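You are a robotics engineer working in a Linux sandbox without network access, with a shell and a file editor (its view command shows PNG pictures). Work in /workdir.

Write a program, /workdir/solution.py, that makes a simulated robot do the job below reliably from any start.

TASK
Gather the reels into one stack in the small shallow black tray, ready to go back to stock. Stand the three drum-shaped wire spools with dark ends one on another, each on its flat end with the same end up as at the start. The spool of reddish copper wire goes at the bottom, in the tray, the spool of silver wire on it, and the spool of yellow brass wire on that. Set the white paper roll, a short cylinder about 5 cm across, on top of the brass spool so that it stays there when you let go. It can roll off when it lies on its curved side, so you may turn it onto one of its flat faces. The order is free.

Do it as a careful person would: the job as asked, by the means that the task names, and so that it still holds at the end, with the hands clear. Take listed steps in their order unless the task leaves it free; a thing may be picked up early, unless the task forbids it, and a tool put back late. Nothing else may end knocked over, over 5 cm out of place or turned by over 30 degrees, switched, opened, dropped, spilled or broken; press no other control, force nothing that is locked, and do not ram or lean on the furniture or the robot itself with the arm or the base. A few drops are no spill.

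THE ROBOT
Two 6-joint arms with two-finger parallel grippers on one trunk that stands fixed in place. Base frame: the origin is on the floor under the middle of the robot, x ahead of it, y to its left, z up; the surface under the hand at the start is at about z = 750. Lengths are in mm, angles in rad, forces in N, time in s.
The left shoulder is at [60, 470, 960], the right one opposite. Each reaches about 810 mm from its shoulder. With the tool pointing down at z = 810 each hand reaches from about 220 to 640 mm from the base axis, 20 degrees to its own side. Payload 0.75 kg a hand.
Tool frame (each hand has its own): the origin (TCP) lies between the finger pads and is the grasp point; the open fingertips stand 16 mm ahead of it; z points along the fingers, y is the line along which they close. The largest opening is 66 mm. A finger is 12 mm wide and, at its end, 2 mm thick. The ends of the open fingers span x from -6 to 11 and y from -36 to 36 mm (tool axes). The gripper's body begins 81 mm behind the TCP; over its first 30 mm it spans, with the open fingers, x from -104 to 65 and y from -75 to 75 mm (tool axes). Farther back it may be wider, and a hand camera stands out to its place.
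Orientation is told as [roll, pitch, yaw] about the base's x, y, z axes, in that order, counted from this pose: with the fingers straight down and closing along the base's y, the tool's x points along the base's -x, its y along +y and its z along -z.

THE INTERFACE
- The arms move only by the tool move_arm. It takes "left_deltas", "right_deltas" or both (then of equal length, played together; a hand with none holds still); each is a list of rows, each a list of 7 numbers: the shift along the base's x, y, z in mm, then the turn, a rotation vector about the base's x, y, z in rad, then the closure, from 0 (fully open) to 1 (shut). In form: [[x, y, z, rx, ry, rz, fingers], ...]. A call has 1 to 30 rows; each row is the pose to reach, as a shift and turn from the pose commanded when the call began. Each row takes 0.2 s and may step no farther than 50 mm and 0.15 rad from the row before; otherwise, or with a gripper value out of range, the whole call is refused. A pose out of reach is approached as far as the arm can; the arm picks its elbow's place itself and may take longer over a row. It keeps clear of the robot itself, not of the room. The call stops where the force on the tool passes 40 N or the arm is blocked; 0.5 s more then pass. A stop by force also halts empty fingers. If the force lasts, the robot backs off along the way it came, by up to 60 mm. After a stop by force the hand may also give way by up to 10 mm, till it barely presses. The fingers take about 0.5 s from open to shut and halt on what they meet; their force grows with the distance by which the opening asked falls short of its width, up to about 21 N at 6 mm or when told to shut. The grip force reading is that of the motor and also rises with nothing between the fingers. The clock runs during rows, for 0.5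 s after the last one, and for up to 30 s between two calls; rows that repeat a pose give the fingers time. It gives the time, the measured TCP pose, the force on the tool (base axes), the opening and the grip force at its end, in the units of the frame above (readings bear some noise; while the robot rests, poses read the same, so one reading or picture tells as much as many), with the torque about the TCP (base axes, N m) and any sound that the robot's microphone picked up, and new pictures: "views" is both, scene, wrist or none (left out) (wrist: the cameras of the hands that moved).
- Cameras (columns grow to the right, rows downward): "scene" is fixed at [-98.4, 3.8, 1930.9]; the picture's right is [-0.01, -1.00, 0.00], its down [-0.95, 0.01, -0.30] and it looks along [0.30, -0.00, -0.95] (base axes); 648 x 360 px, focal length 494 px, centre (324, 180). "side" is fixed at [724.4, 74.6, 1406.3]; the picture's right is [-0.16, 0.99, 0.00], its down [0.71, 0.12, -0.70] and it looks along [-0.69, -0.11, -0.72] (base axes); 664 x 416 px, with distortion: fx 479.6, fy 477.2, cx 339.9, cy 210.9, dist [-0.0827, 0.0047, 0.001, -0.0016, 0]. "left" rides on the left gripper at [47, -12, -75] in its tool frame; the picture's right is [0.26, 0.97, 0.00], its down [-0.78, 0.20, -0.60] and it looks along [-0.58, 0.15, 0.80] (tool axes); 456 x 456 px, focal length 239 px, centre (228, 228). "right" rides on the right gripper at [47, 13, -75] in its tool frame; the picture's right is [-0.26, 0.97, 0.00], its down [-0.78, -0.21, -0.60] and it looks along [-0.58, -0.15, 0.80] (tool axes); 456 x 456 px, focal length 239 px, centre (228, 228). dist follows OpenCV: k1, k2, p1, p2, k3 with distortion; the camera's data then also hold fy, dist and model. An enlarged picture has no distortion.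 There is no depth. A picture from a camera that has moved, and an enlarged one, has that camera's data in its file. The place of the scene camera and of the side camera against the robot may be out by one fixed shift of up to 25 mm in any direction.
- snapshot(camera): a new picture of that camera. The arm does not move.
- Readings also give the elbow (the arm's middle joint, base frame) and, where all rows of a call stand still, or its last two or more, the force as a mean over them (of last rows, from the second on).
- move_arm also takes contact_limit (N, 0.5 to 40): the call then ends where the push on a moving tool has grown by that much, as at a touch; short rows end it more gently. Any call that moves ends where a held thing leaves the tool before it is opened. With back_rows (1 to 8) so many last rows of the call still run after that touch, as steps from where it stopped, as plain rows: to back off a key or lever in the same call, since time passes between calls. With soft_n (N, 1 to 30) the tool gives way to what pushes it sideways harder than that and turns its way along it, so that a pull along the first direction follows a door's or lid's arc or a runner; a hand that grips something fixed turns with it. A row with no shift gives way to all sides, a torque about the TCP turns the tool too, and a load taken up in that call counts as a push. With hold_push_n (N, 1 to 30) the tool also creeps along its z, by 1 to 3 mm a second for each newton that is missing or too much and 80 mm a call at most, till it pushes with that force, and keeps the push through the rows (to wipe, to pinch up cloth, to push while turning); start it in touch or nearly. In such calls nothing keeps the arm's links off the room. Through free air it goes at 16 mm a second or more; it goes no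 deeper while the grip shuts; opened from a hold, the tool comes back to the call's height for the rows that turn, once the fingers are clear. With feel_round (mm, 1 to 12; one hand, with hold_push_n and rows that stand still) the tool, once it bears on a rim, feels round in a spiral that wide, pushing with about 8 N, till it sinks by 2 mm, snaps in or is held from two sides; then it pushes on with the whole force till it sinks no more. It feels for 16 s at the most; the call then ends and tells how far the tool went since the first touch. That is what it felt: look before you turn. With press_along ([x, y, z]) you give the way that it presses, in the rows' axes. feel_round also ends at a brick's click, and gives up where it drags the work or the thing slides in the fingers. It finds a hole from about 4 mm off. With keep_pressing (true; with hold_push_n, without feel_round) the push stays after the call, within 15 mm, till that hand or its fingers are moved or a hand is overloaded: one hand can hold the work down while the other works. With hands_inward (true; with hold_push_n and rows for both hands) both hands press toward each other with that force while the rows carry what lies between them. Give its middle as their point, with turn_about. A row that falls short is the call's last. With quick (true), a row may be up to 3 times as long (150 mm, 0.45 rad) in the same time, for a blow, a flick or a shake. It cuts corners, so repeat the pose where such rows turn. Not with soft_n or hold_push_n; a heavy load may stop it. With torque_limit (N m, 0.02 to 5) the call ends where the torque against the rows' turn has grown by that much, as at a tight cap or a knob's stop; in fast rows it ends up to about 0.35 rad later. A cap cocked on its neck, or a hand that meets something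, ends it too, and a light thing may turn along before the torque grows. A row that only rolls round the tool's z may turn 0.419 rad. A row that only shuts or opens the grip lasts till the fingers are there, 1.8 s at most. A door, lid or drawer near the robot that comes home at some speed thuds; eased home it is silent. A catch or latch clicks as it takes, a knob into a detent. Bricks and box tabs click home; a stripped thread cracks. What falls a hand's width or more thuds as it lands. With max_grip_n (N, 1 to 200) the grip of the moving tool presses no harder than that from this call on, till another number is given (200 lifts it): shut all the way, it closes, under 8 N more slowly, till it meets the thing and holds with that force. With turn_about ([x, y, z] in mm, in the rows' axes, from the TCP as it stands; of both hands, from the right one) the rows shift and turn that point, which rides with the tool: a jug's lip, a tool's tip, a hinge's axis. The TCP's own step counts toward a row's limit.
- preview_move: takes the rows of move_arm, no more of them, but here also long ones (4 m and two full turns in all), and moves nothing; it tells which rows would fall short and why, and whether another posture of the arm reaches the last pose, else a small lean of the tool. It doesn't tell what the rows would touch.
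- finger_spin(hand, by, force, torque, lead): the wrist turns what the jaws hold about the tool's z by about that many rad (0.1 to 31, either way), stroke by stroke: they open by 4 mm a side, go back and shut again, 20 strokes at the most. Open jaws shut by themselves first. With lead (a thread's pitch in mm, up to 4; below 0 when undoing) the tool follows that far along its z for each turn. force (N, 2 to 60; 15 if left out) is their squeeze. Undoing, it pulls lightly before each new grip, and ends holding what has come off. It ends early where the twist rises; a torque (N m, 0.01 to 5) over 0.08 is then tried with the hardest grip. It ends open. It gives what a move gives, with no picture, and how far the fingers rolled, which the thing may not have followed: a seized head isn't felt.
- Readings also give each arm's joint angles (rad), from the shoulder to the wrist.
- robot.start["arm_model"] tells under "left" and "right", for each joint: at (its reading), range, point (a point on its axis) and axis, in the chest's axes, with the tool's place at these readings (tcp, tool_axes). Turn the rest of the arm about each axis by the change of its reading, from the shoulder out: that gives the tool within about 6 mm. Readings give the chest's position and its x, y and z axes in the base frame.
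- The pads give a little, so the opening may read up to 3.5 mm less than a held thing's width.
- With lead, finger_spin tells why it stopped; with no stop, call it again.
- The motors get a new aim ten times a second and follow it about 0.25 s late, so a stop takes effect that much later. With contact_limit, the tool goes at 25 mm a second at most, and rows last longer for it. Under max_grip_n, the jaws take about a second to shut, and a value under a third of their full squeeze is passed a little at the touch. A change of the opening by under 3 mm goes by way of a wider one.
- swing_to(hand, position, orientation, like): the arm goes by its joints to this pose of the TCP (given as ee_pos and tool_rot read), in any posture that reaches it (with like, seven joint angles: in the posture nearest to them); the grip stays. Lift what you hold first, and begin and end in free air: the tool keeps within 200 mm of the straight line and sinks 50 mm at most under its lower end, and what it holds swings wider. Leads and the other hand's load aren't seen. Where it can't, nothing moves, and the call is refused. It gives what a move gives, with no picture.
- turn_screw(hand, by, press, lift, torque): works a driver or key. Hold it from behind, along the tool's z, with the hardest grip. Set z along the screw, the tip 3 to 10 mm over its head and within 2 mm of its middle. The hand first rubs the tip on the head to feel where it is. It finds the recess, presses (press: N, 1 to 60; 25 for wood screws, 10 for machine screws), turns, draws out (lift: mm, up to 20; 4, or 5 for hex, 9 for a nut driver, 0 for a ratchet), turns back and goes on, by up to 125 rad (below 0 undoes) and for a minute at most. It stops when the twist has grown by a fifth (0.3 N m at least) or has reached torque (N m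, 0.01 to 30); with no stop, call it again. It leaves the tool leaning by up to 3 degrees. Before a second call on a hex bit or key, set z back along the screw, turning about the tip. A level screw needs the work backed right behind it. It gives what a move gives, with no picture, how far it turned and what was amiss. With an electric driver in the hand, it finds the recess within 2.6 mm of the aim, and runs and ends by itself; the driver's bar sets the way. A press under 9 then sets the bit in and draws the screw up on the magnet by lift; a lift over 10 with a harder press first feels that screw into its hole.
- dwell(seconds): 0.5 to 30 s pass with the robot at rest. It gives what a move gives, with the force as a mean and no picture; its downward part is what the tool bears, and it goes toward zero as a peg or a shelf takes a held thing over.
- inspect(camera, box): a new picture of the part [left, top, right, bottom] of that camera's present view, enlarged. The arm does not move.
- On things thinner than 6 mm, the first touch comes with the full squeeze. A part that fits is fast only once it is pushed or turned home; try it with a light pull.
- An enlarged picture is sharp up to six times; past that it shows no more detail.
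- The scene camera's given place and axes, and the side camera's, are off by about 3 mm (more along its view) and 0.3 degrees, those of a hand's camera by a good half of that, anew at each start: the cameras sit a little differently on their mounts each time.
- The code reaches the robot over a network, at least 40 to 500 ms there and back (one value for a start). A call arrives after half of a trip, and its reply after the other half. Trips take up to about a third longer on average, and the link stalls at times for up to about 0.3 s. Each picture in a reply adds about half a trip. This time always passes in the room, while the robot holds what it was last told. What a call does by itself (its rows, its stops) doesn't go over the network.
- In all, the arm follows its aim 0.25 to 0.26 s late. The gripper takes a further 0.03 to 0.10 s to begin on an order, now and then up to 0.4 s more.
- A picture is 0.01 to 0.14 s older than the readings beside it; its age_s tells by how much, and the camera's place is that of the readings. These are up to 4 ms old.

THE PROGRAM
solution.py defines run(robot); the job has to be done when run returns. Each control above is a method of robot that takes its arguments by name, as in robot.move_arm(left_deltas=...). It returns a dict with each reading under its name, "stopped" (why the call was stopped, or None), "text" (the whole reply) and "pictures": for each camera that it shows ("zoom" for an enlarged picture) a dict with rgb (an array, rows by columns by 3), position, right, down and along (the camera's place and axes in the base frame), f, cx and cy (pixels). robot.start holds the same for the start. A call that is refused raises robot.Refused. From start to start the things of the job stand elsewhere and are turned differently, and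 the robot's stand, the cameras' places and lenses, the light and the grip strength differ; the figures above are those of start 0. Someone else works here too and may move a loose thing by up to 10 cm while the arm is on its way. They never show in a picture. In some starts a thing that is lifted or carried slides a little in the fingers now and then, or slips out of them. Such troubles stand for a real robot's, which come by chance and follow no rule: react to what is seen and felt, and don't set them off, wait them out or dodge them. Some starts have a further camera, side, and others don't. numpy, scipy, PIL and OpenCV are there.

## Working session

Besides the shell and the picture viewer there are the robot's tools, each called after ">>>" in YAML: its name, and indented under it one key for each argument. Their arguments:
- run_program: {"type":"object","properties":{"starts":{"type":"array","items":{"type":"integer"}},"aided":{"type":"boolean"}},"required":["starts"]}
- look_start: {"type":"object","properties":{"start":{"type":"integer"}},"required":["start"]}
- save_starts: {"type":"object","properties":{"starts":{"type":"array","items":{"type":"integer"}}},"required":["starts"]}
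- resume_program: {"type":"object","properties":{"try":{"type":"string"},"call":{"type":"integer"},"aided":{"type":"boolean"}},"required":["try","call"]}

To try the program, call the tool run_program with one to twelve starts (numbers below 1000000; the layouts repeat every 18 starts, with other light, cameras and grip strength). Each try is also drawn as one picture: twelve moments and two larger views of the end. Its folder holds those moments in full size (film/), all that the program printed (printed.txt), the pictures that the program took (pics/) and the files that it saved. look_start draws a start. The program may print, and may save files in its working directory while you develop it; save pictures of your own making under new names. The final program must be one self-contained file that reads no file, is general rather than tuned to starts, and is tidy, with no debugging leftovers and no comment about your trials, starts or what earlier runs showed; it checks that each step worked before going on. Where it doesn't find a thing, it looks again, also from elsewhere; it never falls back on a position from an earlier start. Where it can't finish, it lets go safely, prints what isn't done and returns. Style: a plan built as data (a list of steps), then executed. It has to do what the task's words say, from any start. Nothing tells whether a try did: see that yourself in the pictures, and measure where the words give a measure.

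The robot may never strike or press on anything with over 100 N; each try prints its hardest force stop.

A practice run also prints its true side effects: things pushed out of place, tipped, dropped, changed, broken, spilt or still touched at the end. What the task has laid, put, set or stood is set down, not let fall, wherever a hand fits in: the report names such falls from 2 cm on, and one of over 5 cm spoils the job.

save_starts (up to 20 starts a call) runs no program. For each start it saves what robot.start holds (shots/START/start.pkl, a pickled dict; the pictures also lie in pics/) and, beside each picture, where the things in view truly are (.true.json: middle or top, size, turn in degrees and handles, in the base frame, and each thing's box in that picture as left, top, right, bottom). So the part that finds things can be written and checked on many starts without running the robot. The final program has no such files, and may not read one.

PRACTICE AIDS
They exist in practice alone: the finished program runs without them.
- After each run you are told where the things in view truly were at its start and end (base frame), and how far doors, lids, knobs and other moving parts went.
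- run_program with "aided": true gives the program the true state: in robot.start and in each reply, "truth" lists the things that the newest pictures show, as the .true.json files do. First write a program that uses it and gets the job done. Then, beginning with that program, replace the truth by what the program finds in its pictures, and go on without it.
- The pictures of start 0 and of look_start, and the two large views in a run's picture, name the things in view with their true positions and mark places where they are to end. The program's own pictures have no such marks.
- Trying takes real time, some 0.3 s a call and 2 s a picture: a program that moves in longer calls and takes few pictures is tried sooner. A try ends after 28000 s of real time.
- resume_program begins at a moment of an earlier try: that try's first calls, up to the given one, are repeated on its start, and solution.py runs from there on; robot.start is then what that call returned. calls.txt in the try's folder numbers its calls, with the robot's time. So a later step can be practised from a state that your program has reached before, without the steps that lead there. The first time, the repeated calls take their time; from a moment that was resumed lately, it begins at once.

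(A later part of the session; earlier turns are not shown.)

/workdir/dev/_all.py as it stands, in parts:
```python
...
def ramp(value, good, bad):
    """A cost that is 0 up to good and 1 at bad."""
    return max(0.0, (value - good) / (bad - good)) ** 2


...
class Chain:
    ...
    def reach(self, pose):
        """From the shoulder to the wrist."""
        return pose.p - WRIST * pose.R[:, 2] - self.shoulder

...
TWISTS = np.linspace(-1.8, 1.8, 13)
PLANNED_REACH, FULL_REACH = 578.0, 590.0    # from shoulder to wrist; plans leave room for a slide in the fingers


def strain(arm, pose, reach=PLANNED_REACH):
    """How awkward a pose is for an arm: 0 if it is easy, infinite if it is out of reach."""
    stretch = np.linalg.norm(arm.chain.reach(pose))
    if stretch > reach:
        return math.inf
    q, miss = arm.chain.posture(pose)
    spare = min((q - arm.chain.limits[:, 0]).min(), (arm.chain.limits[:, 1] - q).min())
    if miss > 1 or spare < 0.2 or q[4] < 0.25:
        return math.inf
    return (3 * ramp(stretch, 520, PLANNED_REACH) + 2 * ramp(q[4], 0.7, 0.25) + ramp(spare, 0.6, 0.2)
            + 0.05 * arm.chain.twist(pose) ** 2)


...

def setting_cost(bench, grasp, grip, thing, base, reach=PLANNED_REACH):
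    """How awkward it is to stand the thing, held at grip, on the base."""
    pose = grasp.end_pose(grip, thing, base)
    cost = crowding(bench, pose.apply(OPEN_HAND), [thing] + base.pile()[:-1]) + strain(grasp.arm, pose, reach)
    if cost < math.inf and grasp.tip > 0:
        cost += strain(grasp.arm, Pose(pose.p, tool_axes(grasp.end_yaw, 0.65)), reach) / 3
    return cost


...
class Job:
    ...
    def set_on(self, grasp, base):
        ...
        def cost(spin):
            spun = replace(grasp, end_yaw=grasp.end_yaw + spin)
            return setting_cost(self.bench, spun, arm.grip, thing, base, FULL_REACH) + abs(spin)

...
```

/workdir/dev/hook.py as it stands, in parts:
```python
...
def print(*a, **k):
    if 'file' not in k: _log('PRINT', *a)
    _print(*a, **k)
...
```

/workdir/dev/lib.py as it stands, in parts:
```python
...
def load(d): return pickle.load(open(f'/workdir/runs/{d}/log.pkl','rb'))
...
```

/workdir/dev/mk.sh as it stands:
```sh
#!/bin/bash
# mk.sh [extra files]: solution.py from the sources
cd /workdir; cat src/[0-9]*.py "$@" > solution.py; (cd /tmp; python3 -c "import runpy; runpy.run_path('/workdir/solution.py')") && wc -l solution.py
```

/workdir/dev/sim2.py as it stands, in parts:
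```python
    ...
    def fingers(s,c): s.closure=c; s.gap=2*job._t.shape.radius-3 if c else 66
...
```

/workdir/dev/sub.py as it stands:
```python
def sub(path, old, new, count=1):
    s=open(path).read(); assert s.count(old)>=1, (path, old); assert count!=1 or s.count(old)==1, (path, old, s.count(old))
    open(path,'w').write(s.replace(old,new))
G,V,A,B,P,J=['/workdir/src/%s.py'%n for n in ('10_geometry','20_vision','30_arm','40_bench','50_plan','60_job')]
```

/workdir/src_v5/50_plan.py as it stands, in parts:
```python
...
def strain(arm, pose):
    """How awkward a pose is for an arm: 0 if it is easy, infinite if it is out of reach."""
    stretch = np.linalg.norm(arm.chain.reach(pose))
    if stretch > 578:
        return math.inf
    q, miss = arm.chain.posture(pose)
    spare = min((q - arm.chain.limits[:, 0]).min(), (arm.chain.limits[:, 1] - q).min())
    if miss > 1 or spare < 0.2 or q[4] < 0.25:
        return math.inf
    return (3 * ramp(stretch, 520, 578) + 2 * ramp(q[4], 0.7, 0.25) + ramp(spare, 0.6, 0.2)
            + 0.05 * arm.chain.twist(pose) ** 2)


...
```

```bash
cd /workdir && cat > /tmp/ed.py <<'EOF'
exec(open('/workdir/dev/sub.py').read())
sub(P, '''PLANNED_REACH, FULL_REACH = 578.0, 590.0    # from shoulder to wrist; plans leave room for a slide in the fingers
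''', '''# The longest stretch from shoulder to wrist, the least way to a joint's stop and the least bend of the wrist.
# Plans stay short of the utmost, which leaves room for a slide in the fingers.
PLANNED, UTMOST = (578.0, 0.2, 0.25), (590.0, 0.1, 0.2)
''')
sub(P, "def strain(arm, pose, reach=PLANNED_REACH):", "def strain(arm, pose, bounds=PLANNED):")
sub(P, '''    stretch = np.linalg.norm(arm.chain.reach(pose))
    if stretch > reach:
''', '''    longest, least_spare, least_bend = bounds
    stretch = np.linalg.norm(arm.chain.reach(pose))
    if stretch > longest:
''')
sub(P, "spare < 0.2 or q[4] < 0.25:", "spare < least_spare or q[4] < least_bend:")
sub(P, "ramp(stretch, 520, PLANNED_REACH)", "ramp(stretch, 520, 578)")
sub(P, "base, reach=PLANNED_REACH):", "base, bounds=PLANNED):")
sub(P, "strain(grasp.arm, pose, reach)", "strain(grasp.arm, pose, bounds)")
sub(P, "0.65)), reach) / 3", "0.65)), bounds) / 3")
sub(J, "base, FULL_REACH)", "base, UTMOST)")
EOF
python3 /tmp/ed.py; dev/mk.sh dev/hook.py; cat src/*.py | awk 'length>120'; grep -n "REACH" src/*.py; python3 - <<'EOF'
import pickle,numpy as np,glob
# how the joints really moved while a roll was held at the far tray
for f in ['022_start130','022_start148','022_start112']:
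    m,_=pickle.load(open(f'/workdir/runs/{f}/moves.pkl','rb'))
    print(f,[x['q'].round(2).tolist() for x in m if x['held']=='roll'][-1], [l.strip() for l in open(f'/workdir/runs/{f}/out.txt') if ' take ' in l][-1])
EOF
```

```text
1743 solution.py
022_start130 [0.99, 0.97, 1.33, -2.52, 0.69, 2.63] 189 take right yaw 0.00 tilt 0.00 tip 1.6 roll
022_start148 [0.77, 0.92, 1.32, 2.26, 0.49, 0.63] 179 take right yaw 3.14 tilt 0.30 tip -1.6 roll
022_start112 [0.99, 1.01, 1.33, -2.63, 0.81, 2.72] 261 take right yaw 0.00 tilt 0.00 tip 1.6 roll
```

```bash
cd /workdir && dev/mk.sh && cp solution.py dev/solution_023.py && grep -c "development hooks" solution.py
```

```text
1654 solution.py
0
```

>>> run_program:
  starts: [166,1000,1001,1002,1003,1004,1005,1006,1007,1008,1009,1010]
  aided: false

```text
start 166: the program ran to its end; ended at 223 s after 120 calls; force stops 0; side effects: none; picture: runs/023_start166/film.png
truly, at the start (base frame, mm): copper wire spool middle [387.0, 120.0, 763.0], turned 129.0 degrees; black tray top [505.0, 59.0, 754.0], turned 87.0 degrees; silver wire spool middle [343.0, -59.0, 763.0], turned 73.0 degrees; brass wire spool middle [433.0, 285.0, 763.0], turned 53.0 degrees; tag roll middle [475.0, -215.0, 775.0], turned -41.0 degrees; coin middle [572.0, 138.0, 751.0], turned -90.0 degrees; black tray middle [505.0, 59.0, 758.0], turned 87.0 degrees; malachite wrapped pendant middle [570.0, 365.0, 754.0], turned -90.0 degrees; coin middle [598.0, 115.0, 751.0], turned -20.0 degrees; coin middle [626.0, 142.0, 751.0], turned 50.0 degrees; bench scale tare button middle [599.0, -45.0, 769.0], slid to -0.0 (shut 0.0, open 2.0); box lid middle [645.0, 415.0, 797.0], turned -90.0 degrees; cash box key middle [591.0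, -259.0, 796.0], turned to 0.0 degrees (shut 0.0, open 90.0); rubber stamp middle [685.0, 155.0, 789.0], turned 0.0 degrees; gift box middle [645.0, 415.0, 773.0], turned -90.0 degrees; rose quartz wrapped pendant middle [570.0, 480.0, 754.0], turned -90.0 degrees
truly, at the end (base frame, mm): copper wire spool middle [508.0, 58.0, 767.0], turned 117.0 degrees; black tray top [505.0, 59.0, 754.0], turned 87.0 degrees; silver wire spool middle [509.0, 58.0, 793.0], turned 92.0 degrees; brass wire spool middle [511.0, 57.0, 819.0], turned 20.0 degrees; tag roll middle [511.0, 58.0, 852.0], turned 172.0 degrees; malachite wrapped pendant middle [570.0, 365.0, 754.0], turned -90.0 degrees; rose quartz wrapped pendant middle [570.0, 480.0, 754.0], turned -90.0 degrees; cash box key middle [591.0, -259.0, 796.0], turned to 0.0 degrees (shut 0.0, open 90.0); garnet wrapped pendant middle [576.0, 509.0, 754.0], turned -90.0 degrees; box lid middle [645.0, 415.0, 797.0], turned -90.0 degrees; gift box middle [645.0, 415.0, 773.0], turned -90.0 degrees; lid of the cash box middle [662.0, -255.0, 828.0], turned to -0.0 degrees (shut 0.0, open 100.0); turquoise wrapped pendant middle [572.0, 628.0, 754.0], turned -90.0 degrees; water jug middle [660.0, 565.0, 822.0], turned 110.0 degrees; coin middle [572.0, 138.0, 751.0], turned -90.0 degrees; cash box middle [658.0, -255.0, 777.0], turned -90.0 degrees
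truly, parts that move: bench scale tare button slides from 0 (shut) to 2 (open) mm: -0 at the start, -0 to -0 on the way, -0 at the end; cash box key turns from 0 (shut) to 90 (open) degrees: 0 at the start, 0 to 0 on the way, 0 at the end; lid of the cash box turns from 0 (shut) to 100 (open) degrees: -0 at the start, -0 to -0 on the way, -0 at the end; turntable switch turns from -12 (shut) to 12 (open) degrees: -12 at the start, -12 to -12 on the way, -12 at the end
The stack stands in the tray.

start 1000: the program ran to its end; ended at 217 s after 118 calls; force stops 0; side effects: none; picture: runs/023_start1000/film.png
truly, at the start (base frame, mm): copper wire spool middle [324.0, 27.0, 763.0], turned -179.0 degrees; black tray top [448.0, -20.0, 754.0], turned -73.0 degrees; silver wire spool middle [352.0, -226.0, 763.0], turned -157.0 degrees; brass wire spool middle [408.0, 133.0, 763.0], turned 172.0 degrees; tag roll middle [463.0, -216.0, 775.0], turned 97.0 degrees; bench scale tare button middle [549.0, -145.0, 769.0], slid to -0.0 (shut 0.0, open 2.0); black tray middle [448.0, -20.0, 758.0], turned -73.0 degrees; lid of the cash box middle [612.0, -355.0, 828.0], turned to -0.0 degrees (shut 0.0, open 100.0); coin middle [522.0, 38.0, 751.0], turned -90.0 degrees; coin middle [548.0, 15.0, 751.0], turned -20.0 degrees; bench scale middle [635.0, -90.0, 759.0], turned -90.0 degrees; coin middle [576.0, 42.0, 751.0], turned 50.0 degrees; malachite wrapped pendant middle [520.0, 265.0, 754.0], turned -90.0 degrees; cash box middle [608.0, -355.0, 777.0], turned -90.0 degrees; rubber stamp middle [635.0, 55.0, 789.0], turned 0.0 degrees; box lid middle [595.0, 315.0, 797.0], turned -90.0 degrees
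truly, at the end (base frame, mm): copper wire spool middle [449.0, -17.0, 767.0], turned 168.0 degrees; black tray top [448.0, -20.0, 754.0], turned -73.0 degrees; silver wire spool middle [450.0, -16.0, 793.0], turned -97.0 degrees; brass wire spool middle [450.0, -16.0, 819.0], turned 130.0 degrees; tag roll middle [450.0, -16.0, 852.0], turned 70.0 degrees; cash box key middle [541.0, -359.0, 796.0], turned to 0.0 degrees (shut 0.0, open 90.0); rose quartz wrapped pendant middle [520.0, 380.0, 754.0], turned -90.0 degrees; garnet wrapped pendant middle [526.0, 409.0, 754.0], turned -90.0 degrees; lid of the cash box middle [612.0, -355.0, 828.0], turned to -0.0 degrees (shut 0.0, open 100.0); turquoise wrapped pendant middle [522.0, 528.0, 754.0], turned -90.0 degrees; malachite wrapped pendant middle [520.0, 265.0, 754.0], turned -90.0 degrees; water jug middle [610.0, 465.0, 822.0], turned 110.0 degrees; box lid middle [595.0, 315.0, 797.0], turned -90.0 degrees; gift box middle [595.0, 315.0, 773.0], turned -90.0 degrees; cash box middle [608.0, -355.0, 777.0], turned -90.0 degrees; jewellery brush middle [540.0, 610.0, 767.0], turned -90.0 degrees
truly, parts that move: bench scale tare button slides from 0 (shut) to 2 (open) mm: -0 at the start, -0 to -0 on the way, -0 at the end; lid of the cash box turns from 0 (shut) to 100 (open) degrees: -0 at the start, -0 to -0 on the way, -0 at the end; turntable switch turns from -12 (shut) to 12 (open) degrees: -12 at the start, -12 to -12 on the way, -12 at the end; cash box key turns from 0 (shut) to 90 (open) degrees: 0 at the start, 0 to 0 on the way, 0 at the end
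The stack stands in the tray.

start 1001: the program ran to its end; ended at 264 s after 136 calls; force stops 0; side effects: none; picture: runs/023_start1001/film.png
truly, at the start (base frame, mm): copper wire spool middle [287.0, 97.0, 763.0], turned 16.0 degrees; black tray top [456.0, 26.0, 754.0], turned -79.0 degrees; silver wire spool middle [386.0, -111.0, 763.0], turned -152.0 degrees; brass wire spool middle [411.0, 225.0, 763.0], turned 90.0 degrees; tag roll middle [465.0, -302.0, 775.0], turned -154.0 degrees; black tray middle [456.0, 26.0, 758.0], turned -79.0 degrees; malachite wrapped pendant middle [520.0, 265.0, 754.0], turned -90.0 degrees; coin middle [522.0, 38.0, 751.0], turned -90.0 degrees; bench scale tare button middle [549.0, -145.0, 769.0], slid to -0.0 (shut 0.0, open 2.0); box lid middle [595.0, 315.0, 797.0], turned -90.0 degrees; coin middle [548.0, 15.0, 751.0], turned -20.0 degrees; coin middle [576.0, 42.0, 751.0], turned 50.0 degrees; gift box middle [595.0, 315.0, 773.0], turned -90.0 degrees
truly, at the end (base frame, mm): copper wire spool middle [458.0, 25.0, 767.0], turned 26.0 degrees; black tray top [456.0, 26.0, 754.0], turned -79.0 degrees; silver wire spool middle [459.0, 26.0, 793.0], turned -115.0 degrees; brass wire spool middle [460.0, 25.0, 819.0], turned 43.0 degrees; tag roll middle [460.0, 25.0, 852.0], turned 161.0 degrees; cash box key middle [541.0, -359.0, 796.0], turned to 0.0 degrees (shut 0.0, open 90.0); rose quartz wrapped pendant middle [520.0, 380.0, 754.0], turned -90.0 degrees; garnet wrapped pendant middle [526.0, 409.0, 754.0], turned -90.0 degrees; lid of the cash box middle [612.0, -355.0, 828.0], turned to -0.0 degrees (shut 0.0, open 100.0); malachite wrapped pendant middle [520.0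, 265.0, 754.0], turned -90.0 degrees; water jug middle [610.0, 465.0, 822.0], turned 110.0 degrees; box lid middle [595.0, 315.0, 797.0], turned -90.0 degrees; gift box middle [595.0, 315.0, 773.0], turned -90.0 degrees; cash box middle [608.0, -355.0, 777.0], turned -90.0 degrees; bench scale tare button middle [549.0, -145.0, 769.0], slid to -0.0 (shut 0.0, open 2.0)
truly, parts that move: bench scale tare button slides from 0 (shut) to 2 (open) mm: -0 at the start, -0 to -0 on the way, -0 at the end; cash box key turns from 0 (shut) to 90 (open) degrees: 0 at the start, 0 to 0 on the way, 0 at the end; lid of the cash box turns from 0 (shut) to 100 (open) degrees: -0 at the start, -0 to -0 on the way, -0 at the end; turntable switch turns from -12 (shut) to 12 (open) degrees: -12 at the start, -12 to -12 on the way, -12 at the end
While trying to stand the copper spool on the tray: the copper spool is not where it was.
The stack stands in the tray.

start 1002: the program ran to its end; ended at 217 s after 122 calls; force stops 0; side effects: none; picture: runs/023_start1002/film.png
truly, at the start (base frame, mm): copper wire spool middle [343.0, 11.0, 763.0], turned -105.0 degrees; black tray top [437.0, -63.0, 754.0], turned -90.0 degrees; silver wire spool middle [298.0, -119.0, 763.0], turned 11.0 degrees; brass wire spool middle [379.0, 205.0, 763.0], turned -142.0 degrees; tag roll middle [419.0, -206.0, 775.0], turned -71.0 degrees; black tray middle [437.0, -63.0, 758.0], turned -90.0 degrees; bench scale tare button middle [549.0, -195.0, 769.0], slid to -0.0 (shut 0.0, open 2.0); coin middle [522.0, -12.0, 751.0], turned -90.0 degrees; cash box key middle [541.0, -409.0, 796.0], turned to 0.0 degrees (shut 0.0, open 90.0); coin middle [548.0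, -35.0, 751.0], turned -20.0 degrees; malachite wrapped pendant middle [520.0, 215.0, 754.0], turned -90.0 degrees; bench scale middle [635.0, -140.0, 759.0], turned -90.0 degrees; lid of the cash box middle [612.0, -405.0, 828.0], turned to -0.0 degrees (shut 0.0, open 100.0); coin middle [576.0, -8.0, 751.0], turned 50.0 degrees; box lid middle [595.0, 265.0, 797.0], turned -90.0 degrees; cash box middle [608.0, -405.0, 777.0], turned -90.0 degrees
truly, at the end (base frame, mm): copper wire spool middle [439.0, -64.0, 767.0], turned -134.0 degrees; black tray top [437.0, -63.0, 754.0], turned -90.0 degrees; silver wire spool middle [439.0, -63.0, 793.0], turned -15.0 degrees; brass wire spool middle [440.0, -64.0, 819.0], turned 170.0 degrees; tag roll middle [441.0, -66.0, 852.0], turned -102.0 degrees; cash box key middle [541.0, -409.0, 796.0], turned to 0.0 degrees (shut 0.0, open 90.0); rose quartz wrapped pendant middle [520.0, 330.0, 754.0], turned -90.0 degrees; turquoise wrapped pendant middle [522.0, 477.0, 754.0], turned -90.0 degrees; lid of the cash box middle [612.0, -405.0, 828.0], turned to -0.0 degrees (shut 0.0, open 100.0); water jug middle [610.0, 415.0, 822.0], turned 110.0 degrees; malachite wrapped pendant middle [520.0, 215.0, 754.0], turned -90.0 degrees; cash box middle [608.0, -405.0, 777.0], turned -90.0 degrees; box lid middle [595.0, 265.0, 797.0], turned -90.0 degrees; bench scale tare button middle [549.0, -195.0, 769.0], slid to -0.0 (shut 0.0, open 2.0); gift box middle [595.0, 265.0, 773.0], turned -90.0 degrees; black tray middle [437.0, -63.0, 758.0], turned -90.0 degrees
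truly, parts that move: bench scale tare button slides from 0 (shut) to 2 (open) mm: -0 at the start, -0 to -0 on the way, -0 at the end; cash box key turns from 0 (shut) to 90 (open) degrees: 0 at the start, 0 to 0 on the way, 0 at the end; lid of the cash box turns from 0 (shut) to 100 (open) degrees: -0 at the start, -0 to -0 on the way, -0 at the end; turntable switch turns from -12 (shut) to 12 (open) degrees: -12 at the start, -12 to -12 on the way, -12 at the end
The stack stands in the tray.

start 1003: the program ran to its end; ended at 335 s after 168 calls; force stops 0; side effects: none; picture: runs/023_start1003/film.png
truly, at the start (base frame, mm): copper wire spool middle [322.0, 147.0, 763.0], turned 127.0 degrees; black tray top [412.0, -22.0, 754.0], turned -87.0 degrees; silver wire spool middle [297.0, -74.0, 763.0], turned -49.0 degrees; brass wire spool middle [386.0, 254.0, 763.0], turned -124.0 degrees; tag roll middle [320.0, -266.0, 775.0], turned 10.0 degrees; malachite wrapped pendant middle [520.0, 265.0, 754.0], turned -90.0 degrees; box lid middle [595.0, 315.0, 797.0], turned -90.0 degrees; black tray middle [412.0, -22.0, 758.0], turned -87.0 degrees; coin middle [522.0, 38.0, 751.0], turned -90.0 degrees; rose quartz wrapped pendant middle [520.0, 380.0, 754.0], turned -90.0 degrees; gift box middle [595.0, 315.0, 773.0], turned -90.0 degrees; garnet wrapped pendant middle [526.0, 409.0, 754.0], turned -90.0 degrees; coin middle [548.0, 15.0, 751.0], turned -20.0 degrees; coin middle [576.0, 42.0, 751.0], turned 50.0 degrees; rubber stamp middle [635.0, 55.0, 789.0], turned 0.0 degrees; order card middle [655.0, 165.0, 751.0], turned -90.0 degrees
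truly, at the end (base frame, mm): copper wire spool middle [414.0, -24.0, 767.0], turned 51.0 degrees; black tray top [412.0, -22.0, 754.0], turned -87.0 degrees; silver wire spool middle [415.0, -23.0, 793.0], turned -40.0 degrees; brass wire spool middle [417.0, -24.0, 819.0], turned -163.0 degrees; tag roll middle [416.0, -23.0, 852.0], turned -3.0 degrees; cash box key middle [541.0, -359.0, 796.0], turned to 0.0 degrees (shut 0.0, open 90.0); rose quartz wrapped pendant middle [520.0, 380.0, 754.0], turned -90.0 degrees; garnet wrapped pendant middle [526.0, 409.0, 754.0], turned -90.0 degrees; lid of the cash box middle [612.0, -355.0, 828.0], turned to -0.0 degrees (shut 0.0, open 100.0); turquoise wrapped pendant middle [522.0, 527.0, 754.0], turned -90.0 degrees; malachite wrapped pendant middle [520.0, 265.0, 754.0], turned -90.0 degrees; water jug middle [610.0, 465.0, 822.0], turned 110.0 degrees; box lid middle [595.0, 315.0, 797.0], turned -90.0 degrees; gift box middle [595.0, 315.0, 773.0], turned -90.0 degrees; cash box middle [608.0, -355.0, 777.0], turned -90.0 degrees; jewellery brush middle [540.0, 610.0, 767.0], turned -90.0 degrees
truly, parts that move: bench scale tare button slides from 0 (shut) to 2 (open) mm: -0 at the start, -0 to -0 on the way, -0 at the end; lid of the cash box turns from 0 (shut) to 100 (open) degrees: -0 at the start, -0 to -0 on the way, -0 at the end; cash box key turns from 0 (shut) to 90 (open) degrees: 0 at the start, 0 to 0 on the way, 0 at the end; turntable switch turns from -12 (shut) to 12 (open) degrees: -12 at the start, -12 to -12 on the way, -12 at the end
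While trying to stand the copper spool on the tray: the copper spool sits badly in the fingers.
While trying to stand the brass spool on the silver spool: the brass spool left the fingers.
The stack stands in the tray.

start 1004: the program ran to its end; ended at 247 s after 126 calls; force stops 0; side effects: none; picture: runs/023_start1004/film.png
truly, at the start (base frame, mm): copper wire spool middle [309.0, 76.0, 763.0], turned -84.0 degrees; black tray top [381.0, -53.0, 754.0], turned -109.0 degrees; silver wire spool middle [228.0, -120.0, 763.0], turned 11.0 degrees; brass wire spool middle [362.0, 211.0, 763.0], turned -131.0 degrees; tag roll middle [296.0, -310.0, 775.0], turned -96.0 degrees; malachite wrapped pendant middle [470.0, 265.0, 754.0], turned -90.0 degrees; coin middle [472.0, 38.0, 751.0], turned -90.0 degrees; box lid middle [545.0, 315.0, 797.0], turned -90.0 degrees; coin middle [526.0, 42.0, 751.0], turned 50.0 degrees; coin middle [498.0, 15.0, 751.0], turned -20.0 degrees; gift box middle [545.0, 315.0, 773.0], turned -90.0 degrees; rubber stamp middle [585.0, 55.0, 789.0], turned 0.0 degrees; black tray middle [381.0, -53.0, 758.0], turned -109.0 degrees; order card middle [605.0, 165.0, 751.0], turned -90.0 degrees; rose quartz wrapped pendant middle [470.0, 380.0, 754.0], turned -90.0 degrees; garnet wrapped pendant middle [476.0, 409.0, 754.0], turned -90.0 degrees
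truly, at the end (base frame, mm): copper wire spool middle [381.0, -53.0, 767.0], turned -166.0 degrees; black tray top [381.0, -53.0, 754.0], turned -109.0 degrees; silver wire spool middle [382.0, -55.0, 793.0], turned 170.0 degrees; brass wire spool middle [382.0, -57.0, 819.0], turned -165.0 degrees; tag roll middle [381.0, -56.0, 852.0], turned 139.0 degrees; cash box key middle [491.0, -359.0, 796.0], turned to 0.0 degrees (shut 0.0, open 90.0); rose quartz wrapped pendant middle [470.0, 380.0, 754.0], turned -90.0 degrees; garnet wrapped pendant middle [476.0, 409.0, 754.0], turned -90.0 degrees; lid of the cash box middle [562.0, -355.0, 828.0], turned to -0.0 degrees (shut 0.0, open 100.0); water jug middle [560.0, 465.0, 822.0], turned 110.0 degrees; turquoise wrapped pendant middle [472.0, 527.0, 754.0], turned -90.0 degrees; malachite wrapped pendant middle [470.0, 265.0, 754.0], turned -90.0 degrees; box lid middle [545.0, 315.0, 797.0], turned -90.0 degrees; gift box middle [545.0, 315.0, 773.0], turned -90.0 degrees; cash box middle [558.0, -355.0, 777.0], turned -90.0 degrees; jewellery brush middle [490.0, 610.0, 767.0], turned -90.0 degrees
truly, parts that move: bench scale tare button slides from 0 (shut) to 2 (open) mm: -0 at the start, -0 to -0 on the way, -0 at the end; lid of the cash box turns from 0 (shut) to 100 (open) degrees: -0 at the start, -0 to -0 on the way, -0 at the end; cash box key turns from 0 (shut) to 90 (open) degrees: 0 at the start, 0 to 0 on the way, 0 at the end; turntable switch turns from -12 (shut) to 12 (open) degrees: -12 at the start, -12 to -12 on the way, -12 at the end
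The stack stands in the tray.

start 1005: the program ran to its end; ended at 300 s after 162 calls; force stops 0; side effects: none; picture: runs/023_start1005/film.png
truly, at the start (base frame, mm): copper wire spool middle [301.0, 120.0, 763.0], turned 39.0 degrees; black tray top [453.0, 19.0, 754.0], turned 96.0 degrees; silver wire spool middle [337.0, -92.0, 763.0], turned 129.0 degrees; brass wire spool middle [372.0, 265.0, 763.0], turned -81.0 degrees; tag roll middle [431.0, -296.0, 775.0], turned 101.0 degrees; box lid middle [595.0, 315.0, 797.0], turned -90.0 degrees; malachite wrapped pendant middle [520.0, 265.0, 754.0], turned -90.0 degrees; rose quartz wrapped pendant middle [520.0, 380.0, 754.0], turned -90.0 degrees; water jug middle [610.0, 465.0, 822.0], turned 110.0 degrees; gift box middle [595.0, 315.0, 773.0], turned -90.0 degrees; garnet wrapped pendant middle [526.0, 409.0, 754.0], turned -90.0 degrees; turquoise wrapped pendant middle [522.0, 527.0, 754.0], turned -90.0 degrees; black tray middle [453.0, 19.0, 758.0], turned 96.0 degrees; print key of the tag printer middle [760.0, 297.0, 831.0], slid to -0.0 (shut 0.0, open 2.0); order card middle [655.0, 165.0, 751.0], turned -90.0 degrees; jewellery brush middle [540.0, 610.0, 767.0], turned -90.0 degrees
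truly, at the end (base frame, mm): copper wire spool middle [454.0, 18.0, 767.0], turned -4.0 degrees; black tray top [453.0, 19.0, 754.0], turned 96.0 degrees; silver wire spool middle [456.0, 18.0, 793.0], turned 160.0 degrees; brass wire spool middle [457.0, 18.0, 819.0], turned -148.0 degrees; tag roll middle [457.0, 19.0, 852.0], turned -31.0 degrees; cash box key middle [541.0, -359.0, 796.0], turned to 0.0 degrees (shut 0.0, open 90.0); rose quartz wrapped pendant middle [520.0, 380.0, 754.0], turned -90.0 degrees; garnet wrapped pendant middle [526.0, 409.0, 754.0], turned -90.0 degrees; turquoise wrapped pendant middle [522.0, 527.0, 754.0], turned -90.0 degrees; malachite wrapped pendant middle [520.0, 265.0, 754.0], turned -90.0 degrees; lid of the cash box middle [612.0, -355.0, 828.0], turned to -0.0 degrees (shut 0.0, open 100.0); water jug middle [610.0, 465.0, 822.0], turned 110.0 degrees; box lid middle [595.0, 315.0, 797.0], turned -90.0 degrees; gift box middle [595.0, 315.0, 773.0], turned -90.0 degrees; jewellery brush middle [540.0, 610.0, 767.0], turned -90.0 degrees; cash box middle [608.0, -355.0, 777.0], turned -90.0 degrees
truly, parts that move: print key of the tag printer slides from 0 (shut) to 2 (open) mm: -0 at the start, -0 to -0 on the way, -0 at the end; bench scale tare button slides from 0 (shut) to 2 (open) mm: -0 at the start, -0 to -0 on the way, -0 at the end; cash box key turns from 0 (shut) to 90 (open) degrees: 0 at the start, 0 to 0 on the way, 0 at the end; lid of the cash box turns from 0 (shut) to 100 (open) degrees: -0 at the start, -0 to -0 on the way, -0 at the end; turntable switch turns from -12 (shut) to 12 (open) degrees: -12 at the start, -12 to -12 on the way, -12 at the end
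While trying to stand the copper spool on the tray: the copper spool is not where it was.
While trying to stand the copper spool on the tray: the copper spool sits badly in the fingers.
The stack stands in the tray.

start 1006: the program ran to its end; ended at 254 s after 139 calls; force stops 0; side effects: none; picture: runs/023_start1006/film.png
truly, at the start (base frame, mm): copper wire spool middle [247.0, 21.0, 763.0], turned 173.0 degrees; black tray top [376.0, -23.0, 754.0], turned 108.0 degrees; silver wire spool middle [249.0, -136.0, 763.0], turned 74.0 degrees; brass wire spool middle [288.0, 140.0, 763.0], turned 172.0 degrees; tag roll middle [367.0, -255.0, 775.0], turned 74.0 degrees; black tray middle [376.0, -23.0, 758.0], turned 108.0 degrees; bench scale tare button middle [499.0, -145.0, 769.0], slid to -0.0 (shut 0.0, open 2.0); coin middle [472.0, 38.0, 751.0], turned -90.0 degrees; malachite wrapped pendant middle [470.0, 265.0, 754.0], turned -90.0 degrees; coin middle [498.0, 15.0, 751.0], turned -20.0 degrees; coin middle [526.0, 42.0, 751.0], turned 50.0 degrees; cash box key middle [491.0, -359.0, 796.0], turned to 0.0 degrees (shut 0.0, open 90.0); rubber stamp middle [585.0, 55.0, 789.0], turned 0.0 degrees; box lid middle [545.0, 315.0, 797.0], turned -90.0 degrees; bench scale middle [585.0, -90.0, 759.0], turned -90.0 degrees; lid of the cash box middle [562.0, -355.0, 828.0], turned to -0.0 degrees (shut 0.0, open 100.0)
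truly, at the end (base frame, mm): copper wire spool middle [377.0, -22.0, 767.0], turned 141.0 degrees; black tray top [376.0, -23.0, 754.0], turned 108.0 degrees; silver wire spool middle [377.0, -22.0, 793.0], turned -70.0 degrees; brass wire spool middle [378.0, -22.0, 819.0], turned 134.0 degrees; tag roll middle [379.0, -22.0, 852.0], turned -146.0 degrees; cash box key middle [491.0, -359.0, 796.0], turned to 0.0 degrees (shut 0.0, open 90.0); rose quartz wrapped pendant middle [470.0, 380.0, 754.0], turned -90.0 degrees; garnet wrapped pendant middle [476.0, 409.0, 754.0], turned -90.0 degrees; lid of the cash box middle [562.0, -355.0, 828.0], turned to -0.0 degrees (shut 0.0, open 100.0); water jug middle [560.0, 465.0, 822.0], turned 110.0 degrees; turquoise wrapped pendant middle [472.0, 527.0, 754.0], turned -90.0 degrees; malachite wrapped pendant middle [470.0, 265.0, 754.0], turned -90.0 degrees; box lid middle [545.0, 315.0, 797.0], turned -90.0 degrees; gift box middle [545.0, 315.0, 773.0], turned -90.0 degrees; cash box middle [558.0, -355.0, 777.0], turned -90.0 degrees; jewellery brush middle [490.0, 610.0, 767.0], turned -90.0 degrees
truly, parts that move: bench scale tare button slides from 0 (shut) to 2 (open) mm: -0 at the start, -0 to -0 on the way, -0 at the end; cash box key turns from 0 (shut) to 90 (open) degrees: 0 at the start, 0 to 0 on the way, 0 at the end; lid of the cash box turns from 0 (shut) to 100 (open) degrees: -0 at the start, -0 to -0 on the way, -0 at the end; turntable switch turns from -12 (shut) to 12 (open) degrees: -12 at the start, -12 to -12 on the way, -12 at the end
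While trying to stand the copper spool on the tray: the copper spool is not where it was.
The stack stands in the tray.

start 1007: the program ran to its end; ended at 280 s after 145 calls; force stops 0; side effects: none; picture: runs/023_start1007/film.png
truly, at the start (base frame, mm): copper wire spool middle [244.0, 110.0, 763.0], turned -88.0 degrees; black tray top [398.0, 31.0, 754.0], turned 74.0 degrees; silver wire spool middle [233.0, -60.0, 763.0], turned 29.0 degrees; brass wire spool middle [273.0, 197.0, 763.0], turned 51.0 degrees; tag roll middle [239.0, -277.0, 775.0], turned 14.0 degrees; malachite wrapped pendant middle [470.0, 265.0, 754.0], turned -90.0 degrees; bench scale tare button middle [499.0, -145.0, 769.0], slid to -0.0 (shut 0.0, open 2.0); black tray middle [398.0, 31.0, 758.0], turned 74.0 degrees; box lid middle [545.0, 315.0, 797.0], turned -90.0 degrees; gift box middle [545.0, 315.0, 773.0], turned -90.0 degrees; rose quartz wrapped pendant middle [470.0, 380.0, 754.0], turned -90.0 degrees; coin middle [472.0, 38.0, 751.0], turned -90.0 degrees; coin middle [498.0, 15.0, 751.0], turned -20.0 degrees; garnet wrapped pendant middle [476.0, 409.0, 754.0], turned -90.0 degrees; coin middle [526.0, 42.0, 751.0], turned 50.0 degrees; bench scale middle [585.0, -90.0, 759.0], turned -90.0 degrees
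truly, at the end (base frame, mm): copper wire spool middle [399.0, 31.0, 767.0], turned 63.0 degrees; black tray top [398.0, 31.0, 754.0], turned 74.0 degrees; silver wire spool middle [402.0, 32.0, 793.0], turned -30.0 degrees; brass wire spool middle [402.0, 32.0, 819.0], turned 34.0 degrees; tag roll middle [403.0, 33.0, 852.0], turned 9.0 degrees; cash box key middle [491.0, -359.0, 796.0], turned to 0.0 degrees (shut 0.0, open 90.0); rose quartz wrapped pendant middle [470.0, 380.0, 754.0], turned -90.0 degrees; garnet wrapped pendant middle [476.0, 409.0, 754.0], turned -90.0 degrees; lid of the cash box middle [562.0, -355.0, 828.0], turned to -0.0 degrees (shut 0.0, open 100.0); water jug middle [560.0, 465.0, 822.0], turned 110.0 degrees; turquoise wrapped pendant middle [472.0, 527.0, 754.0], turned -90.0 degrees; malachite wrapped pendant middle [470.0, 265.0, 754.0], turned -90.0 degrees; box lid middle [545.0, 315.0, 797.0], turned -90.0 degrees; gift box middle [545.0, 315.0, 773.0], turned -90.0 degrees; cash box middle [558.0, -355.0, 777.0], turned -90.0 degrees; jewellery brush middle [490.0, 610.0, 767.0], turned -90.0 degrees
truly, parts that move: bench scale tare button slides from 0 (shut) to 2 (open) mm: -0 at the start, -0 to -0 on the way, -0 at the end; lid of the cash box turns from 0 (shut) to 100 (open) degrees: -0 at the start, -0 to -0 on the way, -0 at the end; cash box key turns from 0 (shut) to 90 (open) degrees: 0 at the start, 0 to 0 on the way, 0 at the end; turntable switch turns from -12 (shut) to 12 (open) degrees: -12 at the start, -12 to -12 on the way, -12 at the end
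While trying to stand the silver spool on the copper spool: the silver spool is not where it was.
The stack stands in the tray.

start 1008: the program ran to its end; ended at 254 s after 138 calls; force stops 0; side effects: none; picture: runs/023_start1008/film.png
truly, at the start (base frame, mm): copper wire spool middle [294.0, 57.0, 763.0], turned 128.0 degrees; black tray top [396.0, -20.0, 754.0], turned -89.0 degrees; silver wire spool middle [242.0, -50.0, 763.0], turned -133.0 degrees; brass wire spool middle [357.0, 169.0, 763.0], turned 148.0 degrees; tag roll middle [336.0, -179.0, 775.0], turned -160.0 degrees; malachite wrapped pendant middle [470.0, 265.0, 754.0], turned -90.0 degrees; black tray middle [396.0, -20.0, 758.0], turned -89.0 degrees; bench scale tare button middle [499.0, -145.0, 769.0], slid to -0.0 (shut 0.0, open 2.0); box lid middle [545.0, 315.0, 797.0], turned -90.0 degrees; gift box middle [545.0, 315.0, 773.0], turned -90.0 degrees; rose quartz wrapped pendant middle [470.0, 380.0, 754.0], turned -90.0 degrees; coin middle [472.0, 38.0, 751.0], turned -90.0 degrees; coin middle [498.0, 15.0, 751.0], turned -20.0 degrees; garnet wrapped pendant middle [476.0, 409.0, 754.0], turned -90.0 degrees; coin middle [526.0, 42.0, 751.0], turned 50.0 degrees; cash box key middle [491.0, -359.0, 796.0], turned to 0.0 degrees (shut 0.0, open 90.0)
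truly, at the end (base frame, mm): copper wire spool middle [397.0, -20.0, 767.0], turned -63.0 degrees; black tray top [396.0, -20.0, 754.0], turned -89.0 degrees; silver wire spool middle [399.0, -19.0, 793.0], turned 75.0 degrees; brass wire spool middle [399.0, -19.0, 819.0], turned 104.0 degrees; tag roll middle [398.0, -18.0, 852.0], turned 90.0 degrees; cash box key middle [491.0, -359.0, 796.0], turned to 0.0 degrees (shut 0.0, open 90.0); rose quartz wrapped pendant middle [470.0, 380.0, 754.0], turned -90.0 degrees; garnet wrapped pendant middle [476.0, 409.0, 754.0], turned -90.0 degrees; lid of the cash box middle [562.0, -355.0, 828.0], turned to -0.0 degrees (shut 0.0, open 100.0); water jug middle [560.0, 465.0, 822.0], turned 110.0 degrees; turquoise wrapped pendant middle [472.0, 528.0, 754.0], turned -90.0 degrees; malachite wrapped pendant middle [470.0, 265.0, 754.0], turned -90.0 degrees; box lid middle [545.0, 315.0, 797.0], turned -90.0 degrees; cash box middle [558.0, -355.0, 777.0], turned -90.0 degrees; gift box middle [545.0, 315.0, 773.0], turned -90.0 degrees; jewellery brush middle [490.0, 610.0, 767.0], turned -90.0 degrees
truly, parts that move: bench scale tare button slides from 0 (shut) to 2 (open) mm: -0 at the start, -0 to -0 on the way, -0 at the end; cash box key turns from 0 (shut) to 90 (open) degrees: 0 at the start, 0 to 0 on the way, 0 at the end; lid of the cash box turns from 0 (shut) to 100 (open) degrees: -0 at the start, -0 to -0 on the way, -0 at the end; turntable switch turns from -12 (shut) to 12 (open) degrees: -12 at the start, -12 to -12 on the way, -12 at the end
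While trying to stand the copper spool on the tray: the copper spool is not where it was.
The stack stands in the tray.

start 1009: the program ran to its end; ended at 227 s after 127 calls; force stops 0; side effects: none; picture: runs/023_start1009/film.png
truly, at the start (base frame, mm): copper wire spool middle [220.0, -8.0, 763.0], turned 102.0 degrees; black tray top [393.0, -23.0, 754.0], turned -93.0 degrees; silver wire spool middle [279.0, -104.0, 763.0], turned 35.0 degrees; brass wire spool middle [317.0, 156.0, 763.0], turned -117.0 degrees; tag roll middle [306.0, -332.0, 775.0], turned 130.0 degrees; bench scale tare button middle [499.0, -195.0, 769.0], slid to -0.0 (shut 0.0, open 2.0); black tray middle [393.0, -23.0, 758.0], turned -93.0 degrees; cash box key middle [491.0, -409.0, 796.0], turned to 0.0 degrees (shut 0.0, open 90.0); lid of the cash box middle [562.0, -405.0, 828.0], turned to -0.0 degrees (shut 0.0, open 100.0); coin middle [472.0, -12.0, 751.0], turned -90.0 degrees; malachite wrapped pendant middle [470.0, 215.0, 754.0], turned -90.0 degrees; coin middle [498.0, -35.0, 751.0], turned -20.0 degrees; bench scale middle [585.0, -140.0, 759.0], turned -90.0 degrees; coin middle [526.0, -8.0, 751.0], turned 50.0 degrees; cash box middle [558.0, -405.0, 777.0], turned -90.0 degrees; rubber stamp middle [585.0, 5.0, 789.0], turned 0.0 degrees
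truly, at the end (base frame, mm): copper wire spool middle [394.0, -23.0, 767.0], turned -70.0 degrees; black tray top [393.0, -23.0, 754.0], turned -93.0 degrees; silver wire spool middle [395.0, -21.0, 793.0], turned 12.0 degrees; brass wire spool middle [395.0, -22.0, 819.0], turned -154.0 degrees; tag roll middle [395.0, -20.0, 852.0], turned 123.0 degrees; cash box key middle [491.0, -409.0, 796.0], turned to 0.0 degrees (shut 0.0, open 90.0); garnet wrapped pendant middle [476.0, 359.0, 754.0], turned -90.0 degrees; rose quartz wrapped pendant middle [470.0, 330.0, 754.0], turned -90.0 degrees; lid of the cash box middle [562.0, -405.0, 828.0], turned to -0.0 degrees (shut 0.0, open 100.0); turquoise wrapped pendant middle [472.0, 477.0, 754.0], turned -90.0 degrees; water jug middle [560.0, 415.0, 822.0], turned 110.0 degrees; jewellery brush middle [490.0, 560.0, 767.0], turned -90.0 degrees; box lid middle [545.0, 265.0, 797.0], turned -90.0 degrees; cash box middle [558.0, -405.0, 777.0], turned -90.0 degrees; malachite wrapped pendant middle [470.0, 215.0, 754.0], turned -90.0 degrees; gift box middle [545.0, 265.0, 773.0], turned -90.0 degrees
truly, parts that move: bench scale tare button slides from 0 (shut) to 2 (open) mm: -0 at the start, -0 to -0 on the way, -0 at the end; cash box key turns from 0 (shut) to 90 (open) degrees: 0 at the start, 0 to 0 on the way, 0 at the end; lid of the cash box turns from 0 (shut) to 100 (open) degrees: -0 at the start, -0 to -0 on the way, -0 at the end; turntable switch turns from -12 (shut) to 12 (open) degrees: -12 at the start, -12 to -12 on the way, -12 at the end
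The stack stands in the tray.

start 1010: the program ran to its end; ended at 251 s after 140 calls; force stops 0; side effects: none; picture: runs/023_start1010/film.png
truly, at the start (base frame, mm): copper wire spool middle [252.0, 67.0, 763.0], turned -48.0 degrees; black tray top [385.0, 30.0, 754.0], turned 86.0 degrees; silver wire spool middle [273.0, -104.0, 763.0], turned 119.0 degrees; brass wire spool middle [335.0, 239.0, 763.0], turned -56.0 degrees; tag roll middle [376.0, -126.0, 775.0], turned 91.0 degrees; malachite wrapped pendant middle [470.0, 265.0, 754.0], turned -90.0 degrees; black tray middle [385.0, 30.0, 758.0], turned 86.0 degrees; box lid middle [545.0, 315.0, 797.0], turned -90.0 degrees; bench scale tare button middle [499.0, -145.0, 769.0], slid to -0.0 (shut 0.0, open 2.0); coin middle [472.0, 38.0, 751.0], turned -90.0 degrees; gift box middle [545.0, 315.0, 773.0], turned -90.0 degrees; rose quartz wrapped pendant middle [470.0, 380.0, 754.0], turned -90.0 degrees; coin middle [526.0, 42.0, 751.0], turned 50.0 degrees; coin middle [498.0, 15.0, 751.0], turned -20.0 degrees; rubber stamp middle [585.0, 55.0, 789.0], turned 0.0 degrees; garnet wrapped pendant middle [476.0, 409.0, 754.0], turned -90.0 degrees
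truly, at the end (base frame, mm): copper wire spool middle [388.0, 29.0, 767.0], turned 82.0 degrees; black tray top [385.0, 30.0, 754.0], turned 86.0 degrees; silver wire spool middle [389.0, 30.0, 793.0], turned -172.0 degrees; brass wire spool middle [389.0, 30.0, 819.0], turned -89.0 degrees; tag roll middle [388.0, 30.0, 852.0], turned -165.0 degrees; cash box key middle [491.0, -359.0, 796.0], turned to 0.0 degrees (shut 0.0, open 90.0); rose quartz wrapped pendant middle [470.0, 380.0, 754.0], turned -90.0 degrees; garnet wrapped pendant middle [476.0, 409.0, 754.0], turned -90.0 degrees; lid of the cash box middle [562.0, -355.0, 828.0], turned to -0.0 degrees (shut 0.0, open 100.0); water jug middle [560.0, 465.0, 822.0], turned 110.0 degrees; turquoise wrapped pendant middle [472.0, 528.0, 754.0], turned -90.0 degrees; malachite wrapped pendant middle [470.0, 265.0, 754.0], turned -90.0 degrees; box lid middle [545.0, 315.0, 797.0], turned -90.0 degrees; gift box middle [545.0, 315.0, 773.0], turned -90.0 degrees; cash box middle [558.0, -355.0, 777.0], turned -90.0 degrees; bench scale tare button middle [499.0, -145.0, 769.0], slid to -0.0 (shut 0.0, open 2.0)
truly, parts that move: bench scale tare button slides from 0 (shut) to 2 (open) mm: -0 at the start, -0 to -0 on the way, -0 at the end; cash box key turns from 0 (shut) to 90 (open) degrees: 0 at the start, 0 to 0 on the way, 0 at the end; lid of the cash box turns from 0 (shut) to 100 (open) degrees: -0 at the start, -0 to -0 on the way, -0 at the end; turntable switch turns from -12 (shut) to 12 (open) degrees: -12 at the start, -12 to -12 on the way, -12 at the end
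While trying to stand the brass spool on the silver spool: the brass spool is not where it was.
The stack stands in the tray.
```

```bash
cd /workdir && cmp solution.py dev/solution_023.py && echo same && ls runs | tail -15 && wc -l solution.py && head -40 solution.py
```

```text
same
022_start125
022_start130
022_start148
023_start1000
023_start1001
023_start1002
023_start1003
023_start1004
023_start1005
023_start1006
023_start1007
023_start1008
023_start1009
023_start1010
023_start166
1654 solution.py
"""Stack the copper, silver and brass spools in the black tray and stand the paper roll on top.

Things are found by fitting their outlines to the edges in the pictures, and the spools are told apart by the colour
of their wire. Each fit from a hand's camera also corrects the estimate of where that arm truly is, so a hand is
steered onto what its own camera sees. The job is the list PLAN at the end; each step has a test of whether it is done.
"""
import itertools
import math
from collections import Counter
from dataclasses import dataclass, replace

import cv2
import numpy as np
from scipy import ndimage
from scipy.spatial.transform import Rotation

# Lengths are in mm, angles in rad, forces in N.
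TABLE_Z = 750.0
SPOOL_R, SPOOL_H, FLANGE_H, WIRE_R, HUB_R = 29.85, 26.0, 3.0, 25.0, 7.9
ROLL_R, ROLL_L = 25.0, 40.0
TRAY_L, TRAY_W, TRAY_H, TRAY_FLOOR = 150.0, 80.0, 16.0, 4.0
TRAY_CORNER, TRAY_RIM, TRAY_FILLET = 30.0, 1.2, 8.0
UP = np.array([0.0, 0.0, 1.0])


# ---------------------------------------------------------------- geometry

def unit(v):
    return v / np.linalg.norm(v, axis=-1, keepdims=True)


def turn(vector):
    return Rotation.from_rotvec(vector).as_matrix()


def turn_vector(matrix):
    return Rotation.from_matrix(matrix).as_rotvec()


def turn_onto(a, b):
```

```bash
cd /workdir && ls runs/023_start1003 && cat runs/023_start1003/printed.txt; grep -n "open(\|np.load\|pickle\|imwrite\|truth" solution.py; grep -n "#" solution.py | head -150
```

```text
calls.txt
film
film.png
pics
printed.txt
solution.py
While trying to stand the copper spool on the tray: the copper spool sits badly in the fingers.
While trying to stand the brass spool on the silver spool: the brass spool left the fingers.
The stack stands in the tray.
17:# Lengths are in mm, angles in rad, forces in N.
26:# ---------------------------------------------------------------- geometry
102:# ------------------------------------------------------------------ shapes
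103:# A shape gives, for an eye in its own frame, points on its visible edges, their tangents and their weights.
130:    seat = 0.0          # how high over its origin another thing stands on it
131:    darker = 0.0        # how surely its full-weight edges are darker inside than outside, on the bench
244:# ------------------------------------------------------------------ vision
246:# The shares of red, green and blue in each wire, under light that leaves the bench white.
276:        self.faint = 3.0 * sharpness((r + g + b) / 3)   # the slope of an edge that counts half
361:    support: float = 0.0            # share of the visible outline that lies on edges of the picture
362:    seen: float = 0.0               # share of the outline that is in view
363:    information: np.ndarray = 0.0   # what the picture tells of the pose
382:        alone = (strengths[:, 0] / (strengths.sum(1) + 1e-6)) ** caution    # lone edges can't be mistaken
528:# -------------------------------------------------------------------- arms
530:LEVER = np.array([1, 1, 1, 200, 200, 200.0])    # weighs turns against shifts
532:WRIST = 200.0                                   # from the wrist's centre to the TCP
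533:PLATE_FRONT, PLATE_TOP = 182.0, 828.0           # the plate that the arms stand on
534:FRICTION = np.array([2.0, 19.0, 5.2, 1.5, 2.5, 2.0]) / 1000     # how far each sliding joint trails its aim,
535:SCATTER = np.array([2.0, 4.0, 4.0, 3.5, 4.0, 4.0]) / 1000       # how unevenly it comes to rest,
536:SAG = np.array([0.0, 5.0, 2.0, 1.0, 0.0, 0.0]) * 1e-5           # and how far it sags for each mm of its lever
537:SIDEWAYS, DOWNWARD = np.array([1, 0, 0, 1, 1, 1]), np.array([1, 1, 0, 1, 1, 1])     # the joints for fine moves
652:        self.held, self.grip = None, Pose()     # what it holds, and where in the tool frame
788:# ------------------------------------------------------------------- bench
792:CLUTTER_TOP, JUG_TOP = 850.0, 910.0     # how high the other things at the back of the bench are taken to be
801:    pose: Pose = None       # None while it isn't known
802:    last: Pose = None       # where it was before that
803:    base: "Thing" = None    # what it has been set on
804:    askew: bool = False     # it stands off the middle of that
849:        self.places = []    # where things have been seen to rest, so where there is bench
850:        self.tried = []     # the tool poses at which things were to be taken
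918:# ---------------------------------------------------------------- planning
920:PAD = np.array([4.0, 0.0, 0.0])     # the middle of the finger pads, in the tool frame
923:# The longest stretch from shoulder to wrist, the least way to a joint's stop and the least bend of the wrist.
924:# Plans stay short of the utmost, which leaves room for a slide in the fingers.
998:    yaw: float          # for a thing that lies or leans, counted from its axis
1000:    tip: float          # by how much the tilt changes on the way
1170:    # The hand spins while its fingers are at their steepest, which keeps the wrist from going straight.
1189:# --------------------------------------------------------------------- job
1191:SAFE_Z = 895.0      # an empty hand travels at least this high
1194:# An outline's support: past doubt; enough against the bench; enough against the tray, or where the thing is expected.
1212:    # ---- moving
1276:    # ---- seeing
1411:    # ---- handling
1527:    # ---- steps
1594:# -------------------------------------------------------------------- plan
1615:# The first step that isn't done is taken next, so the first three come round again whenever they are needed.
```

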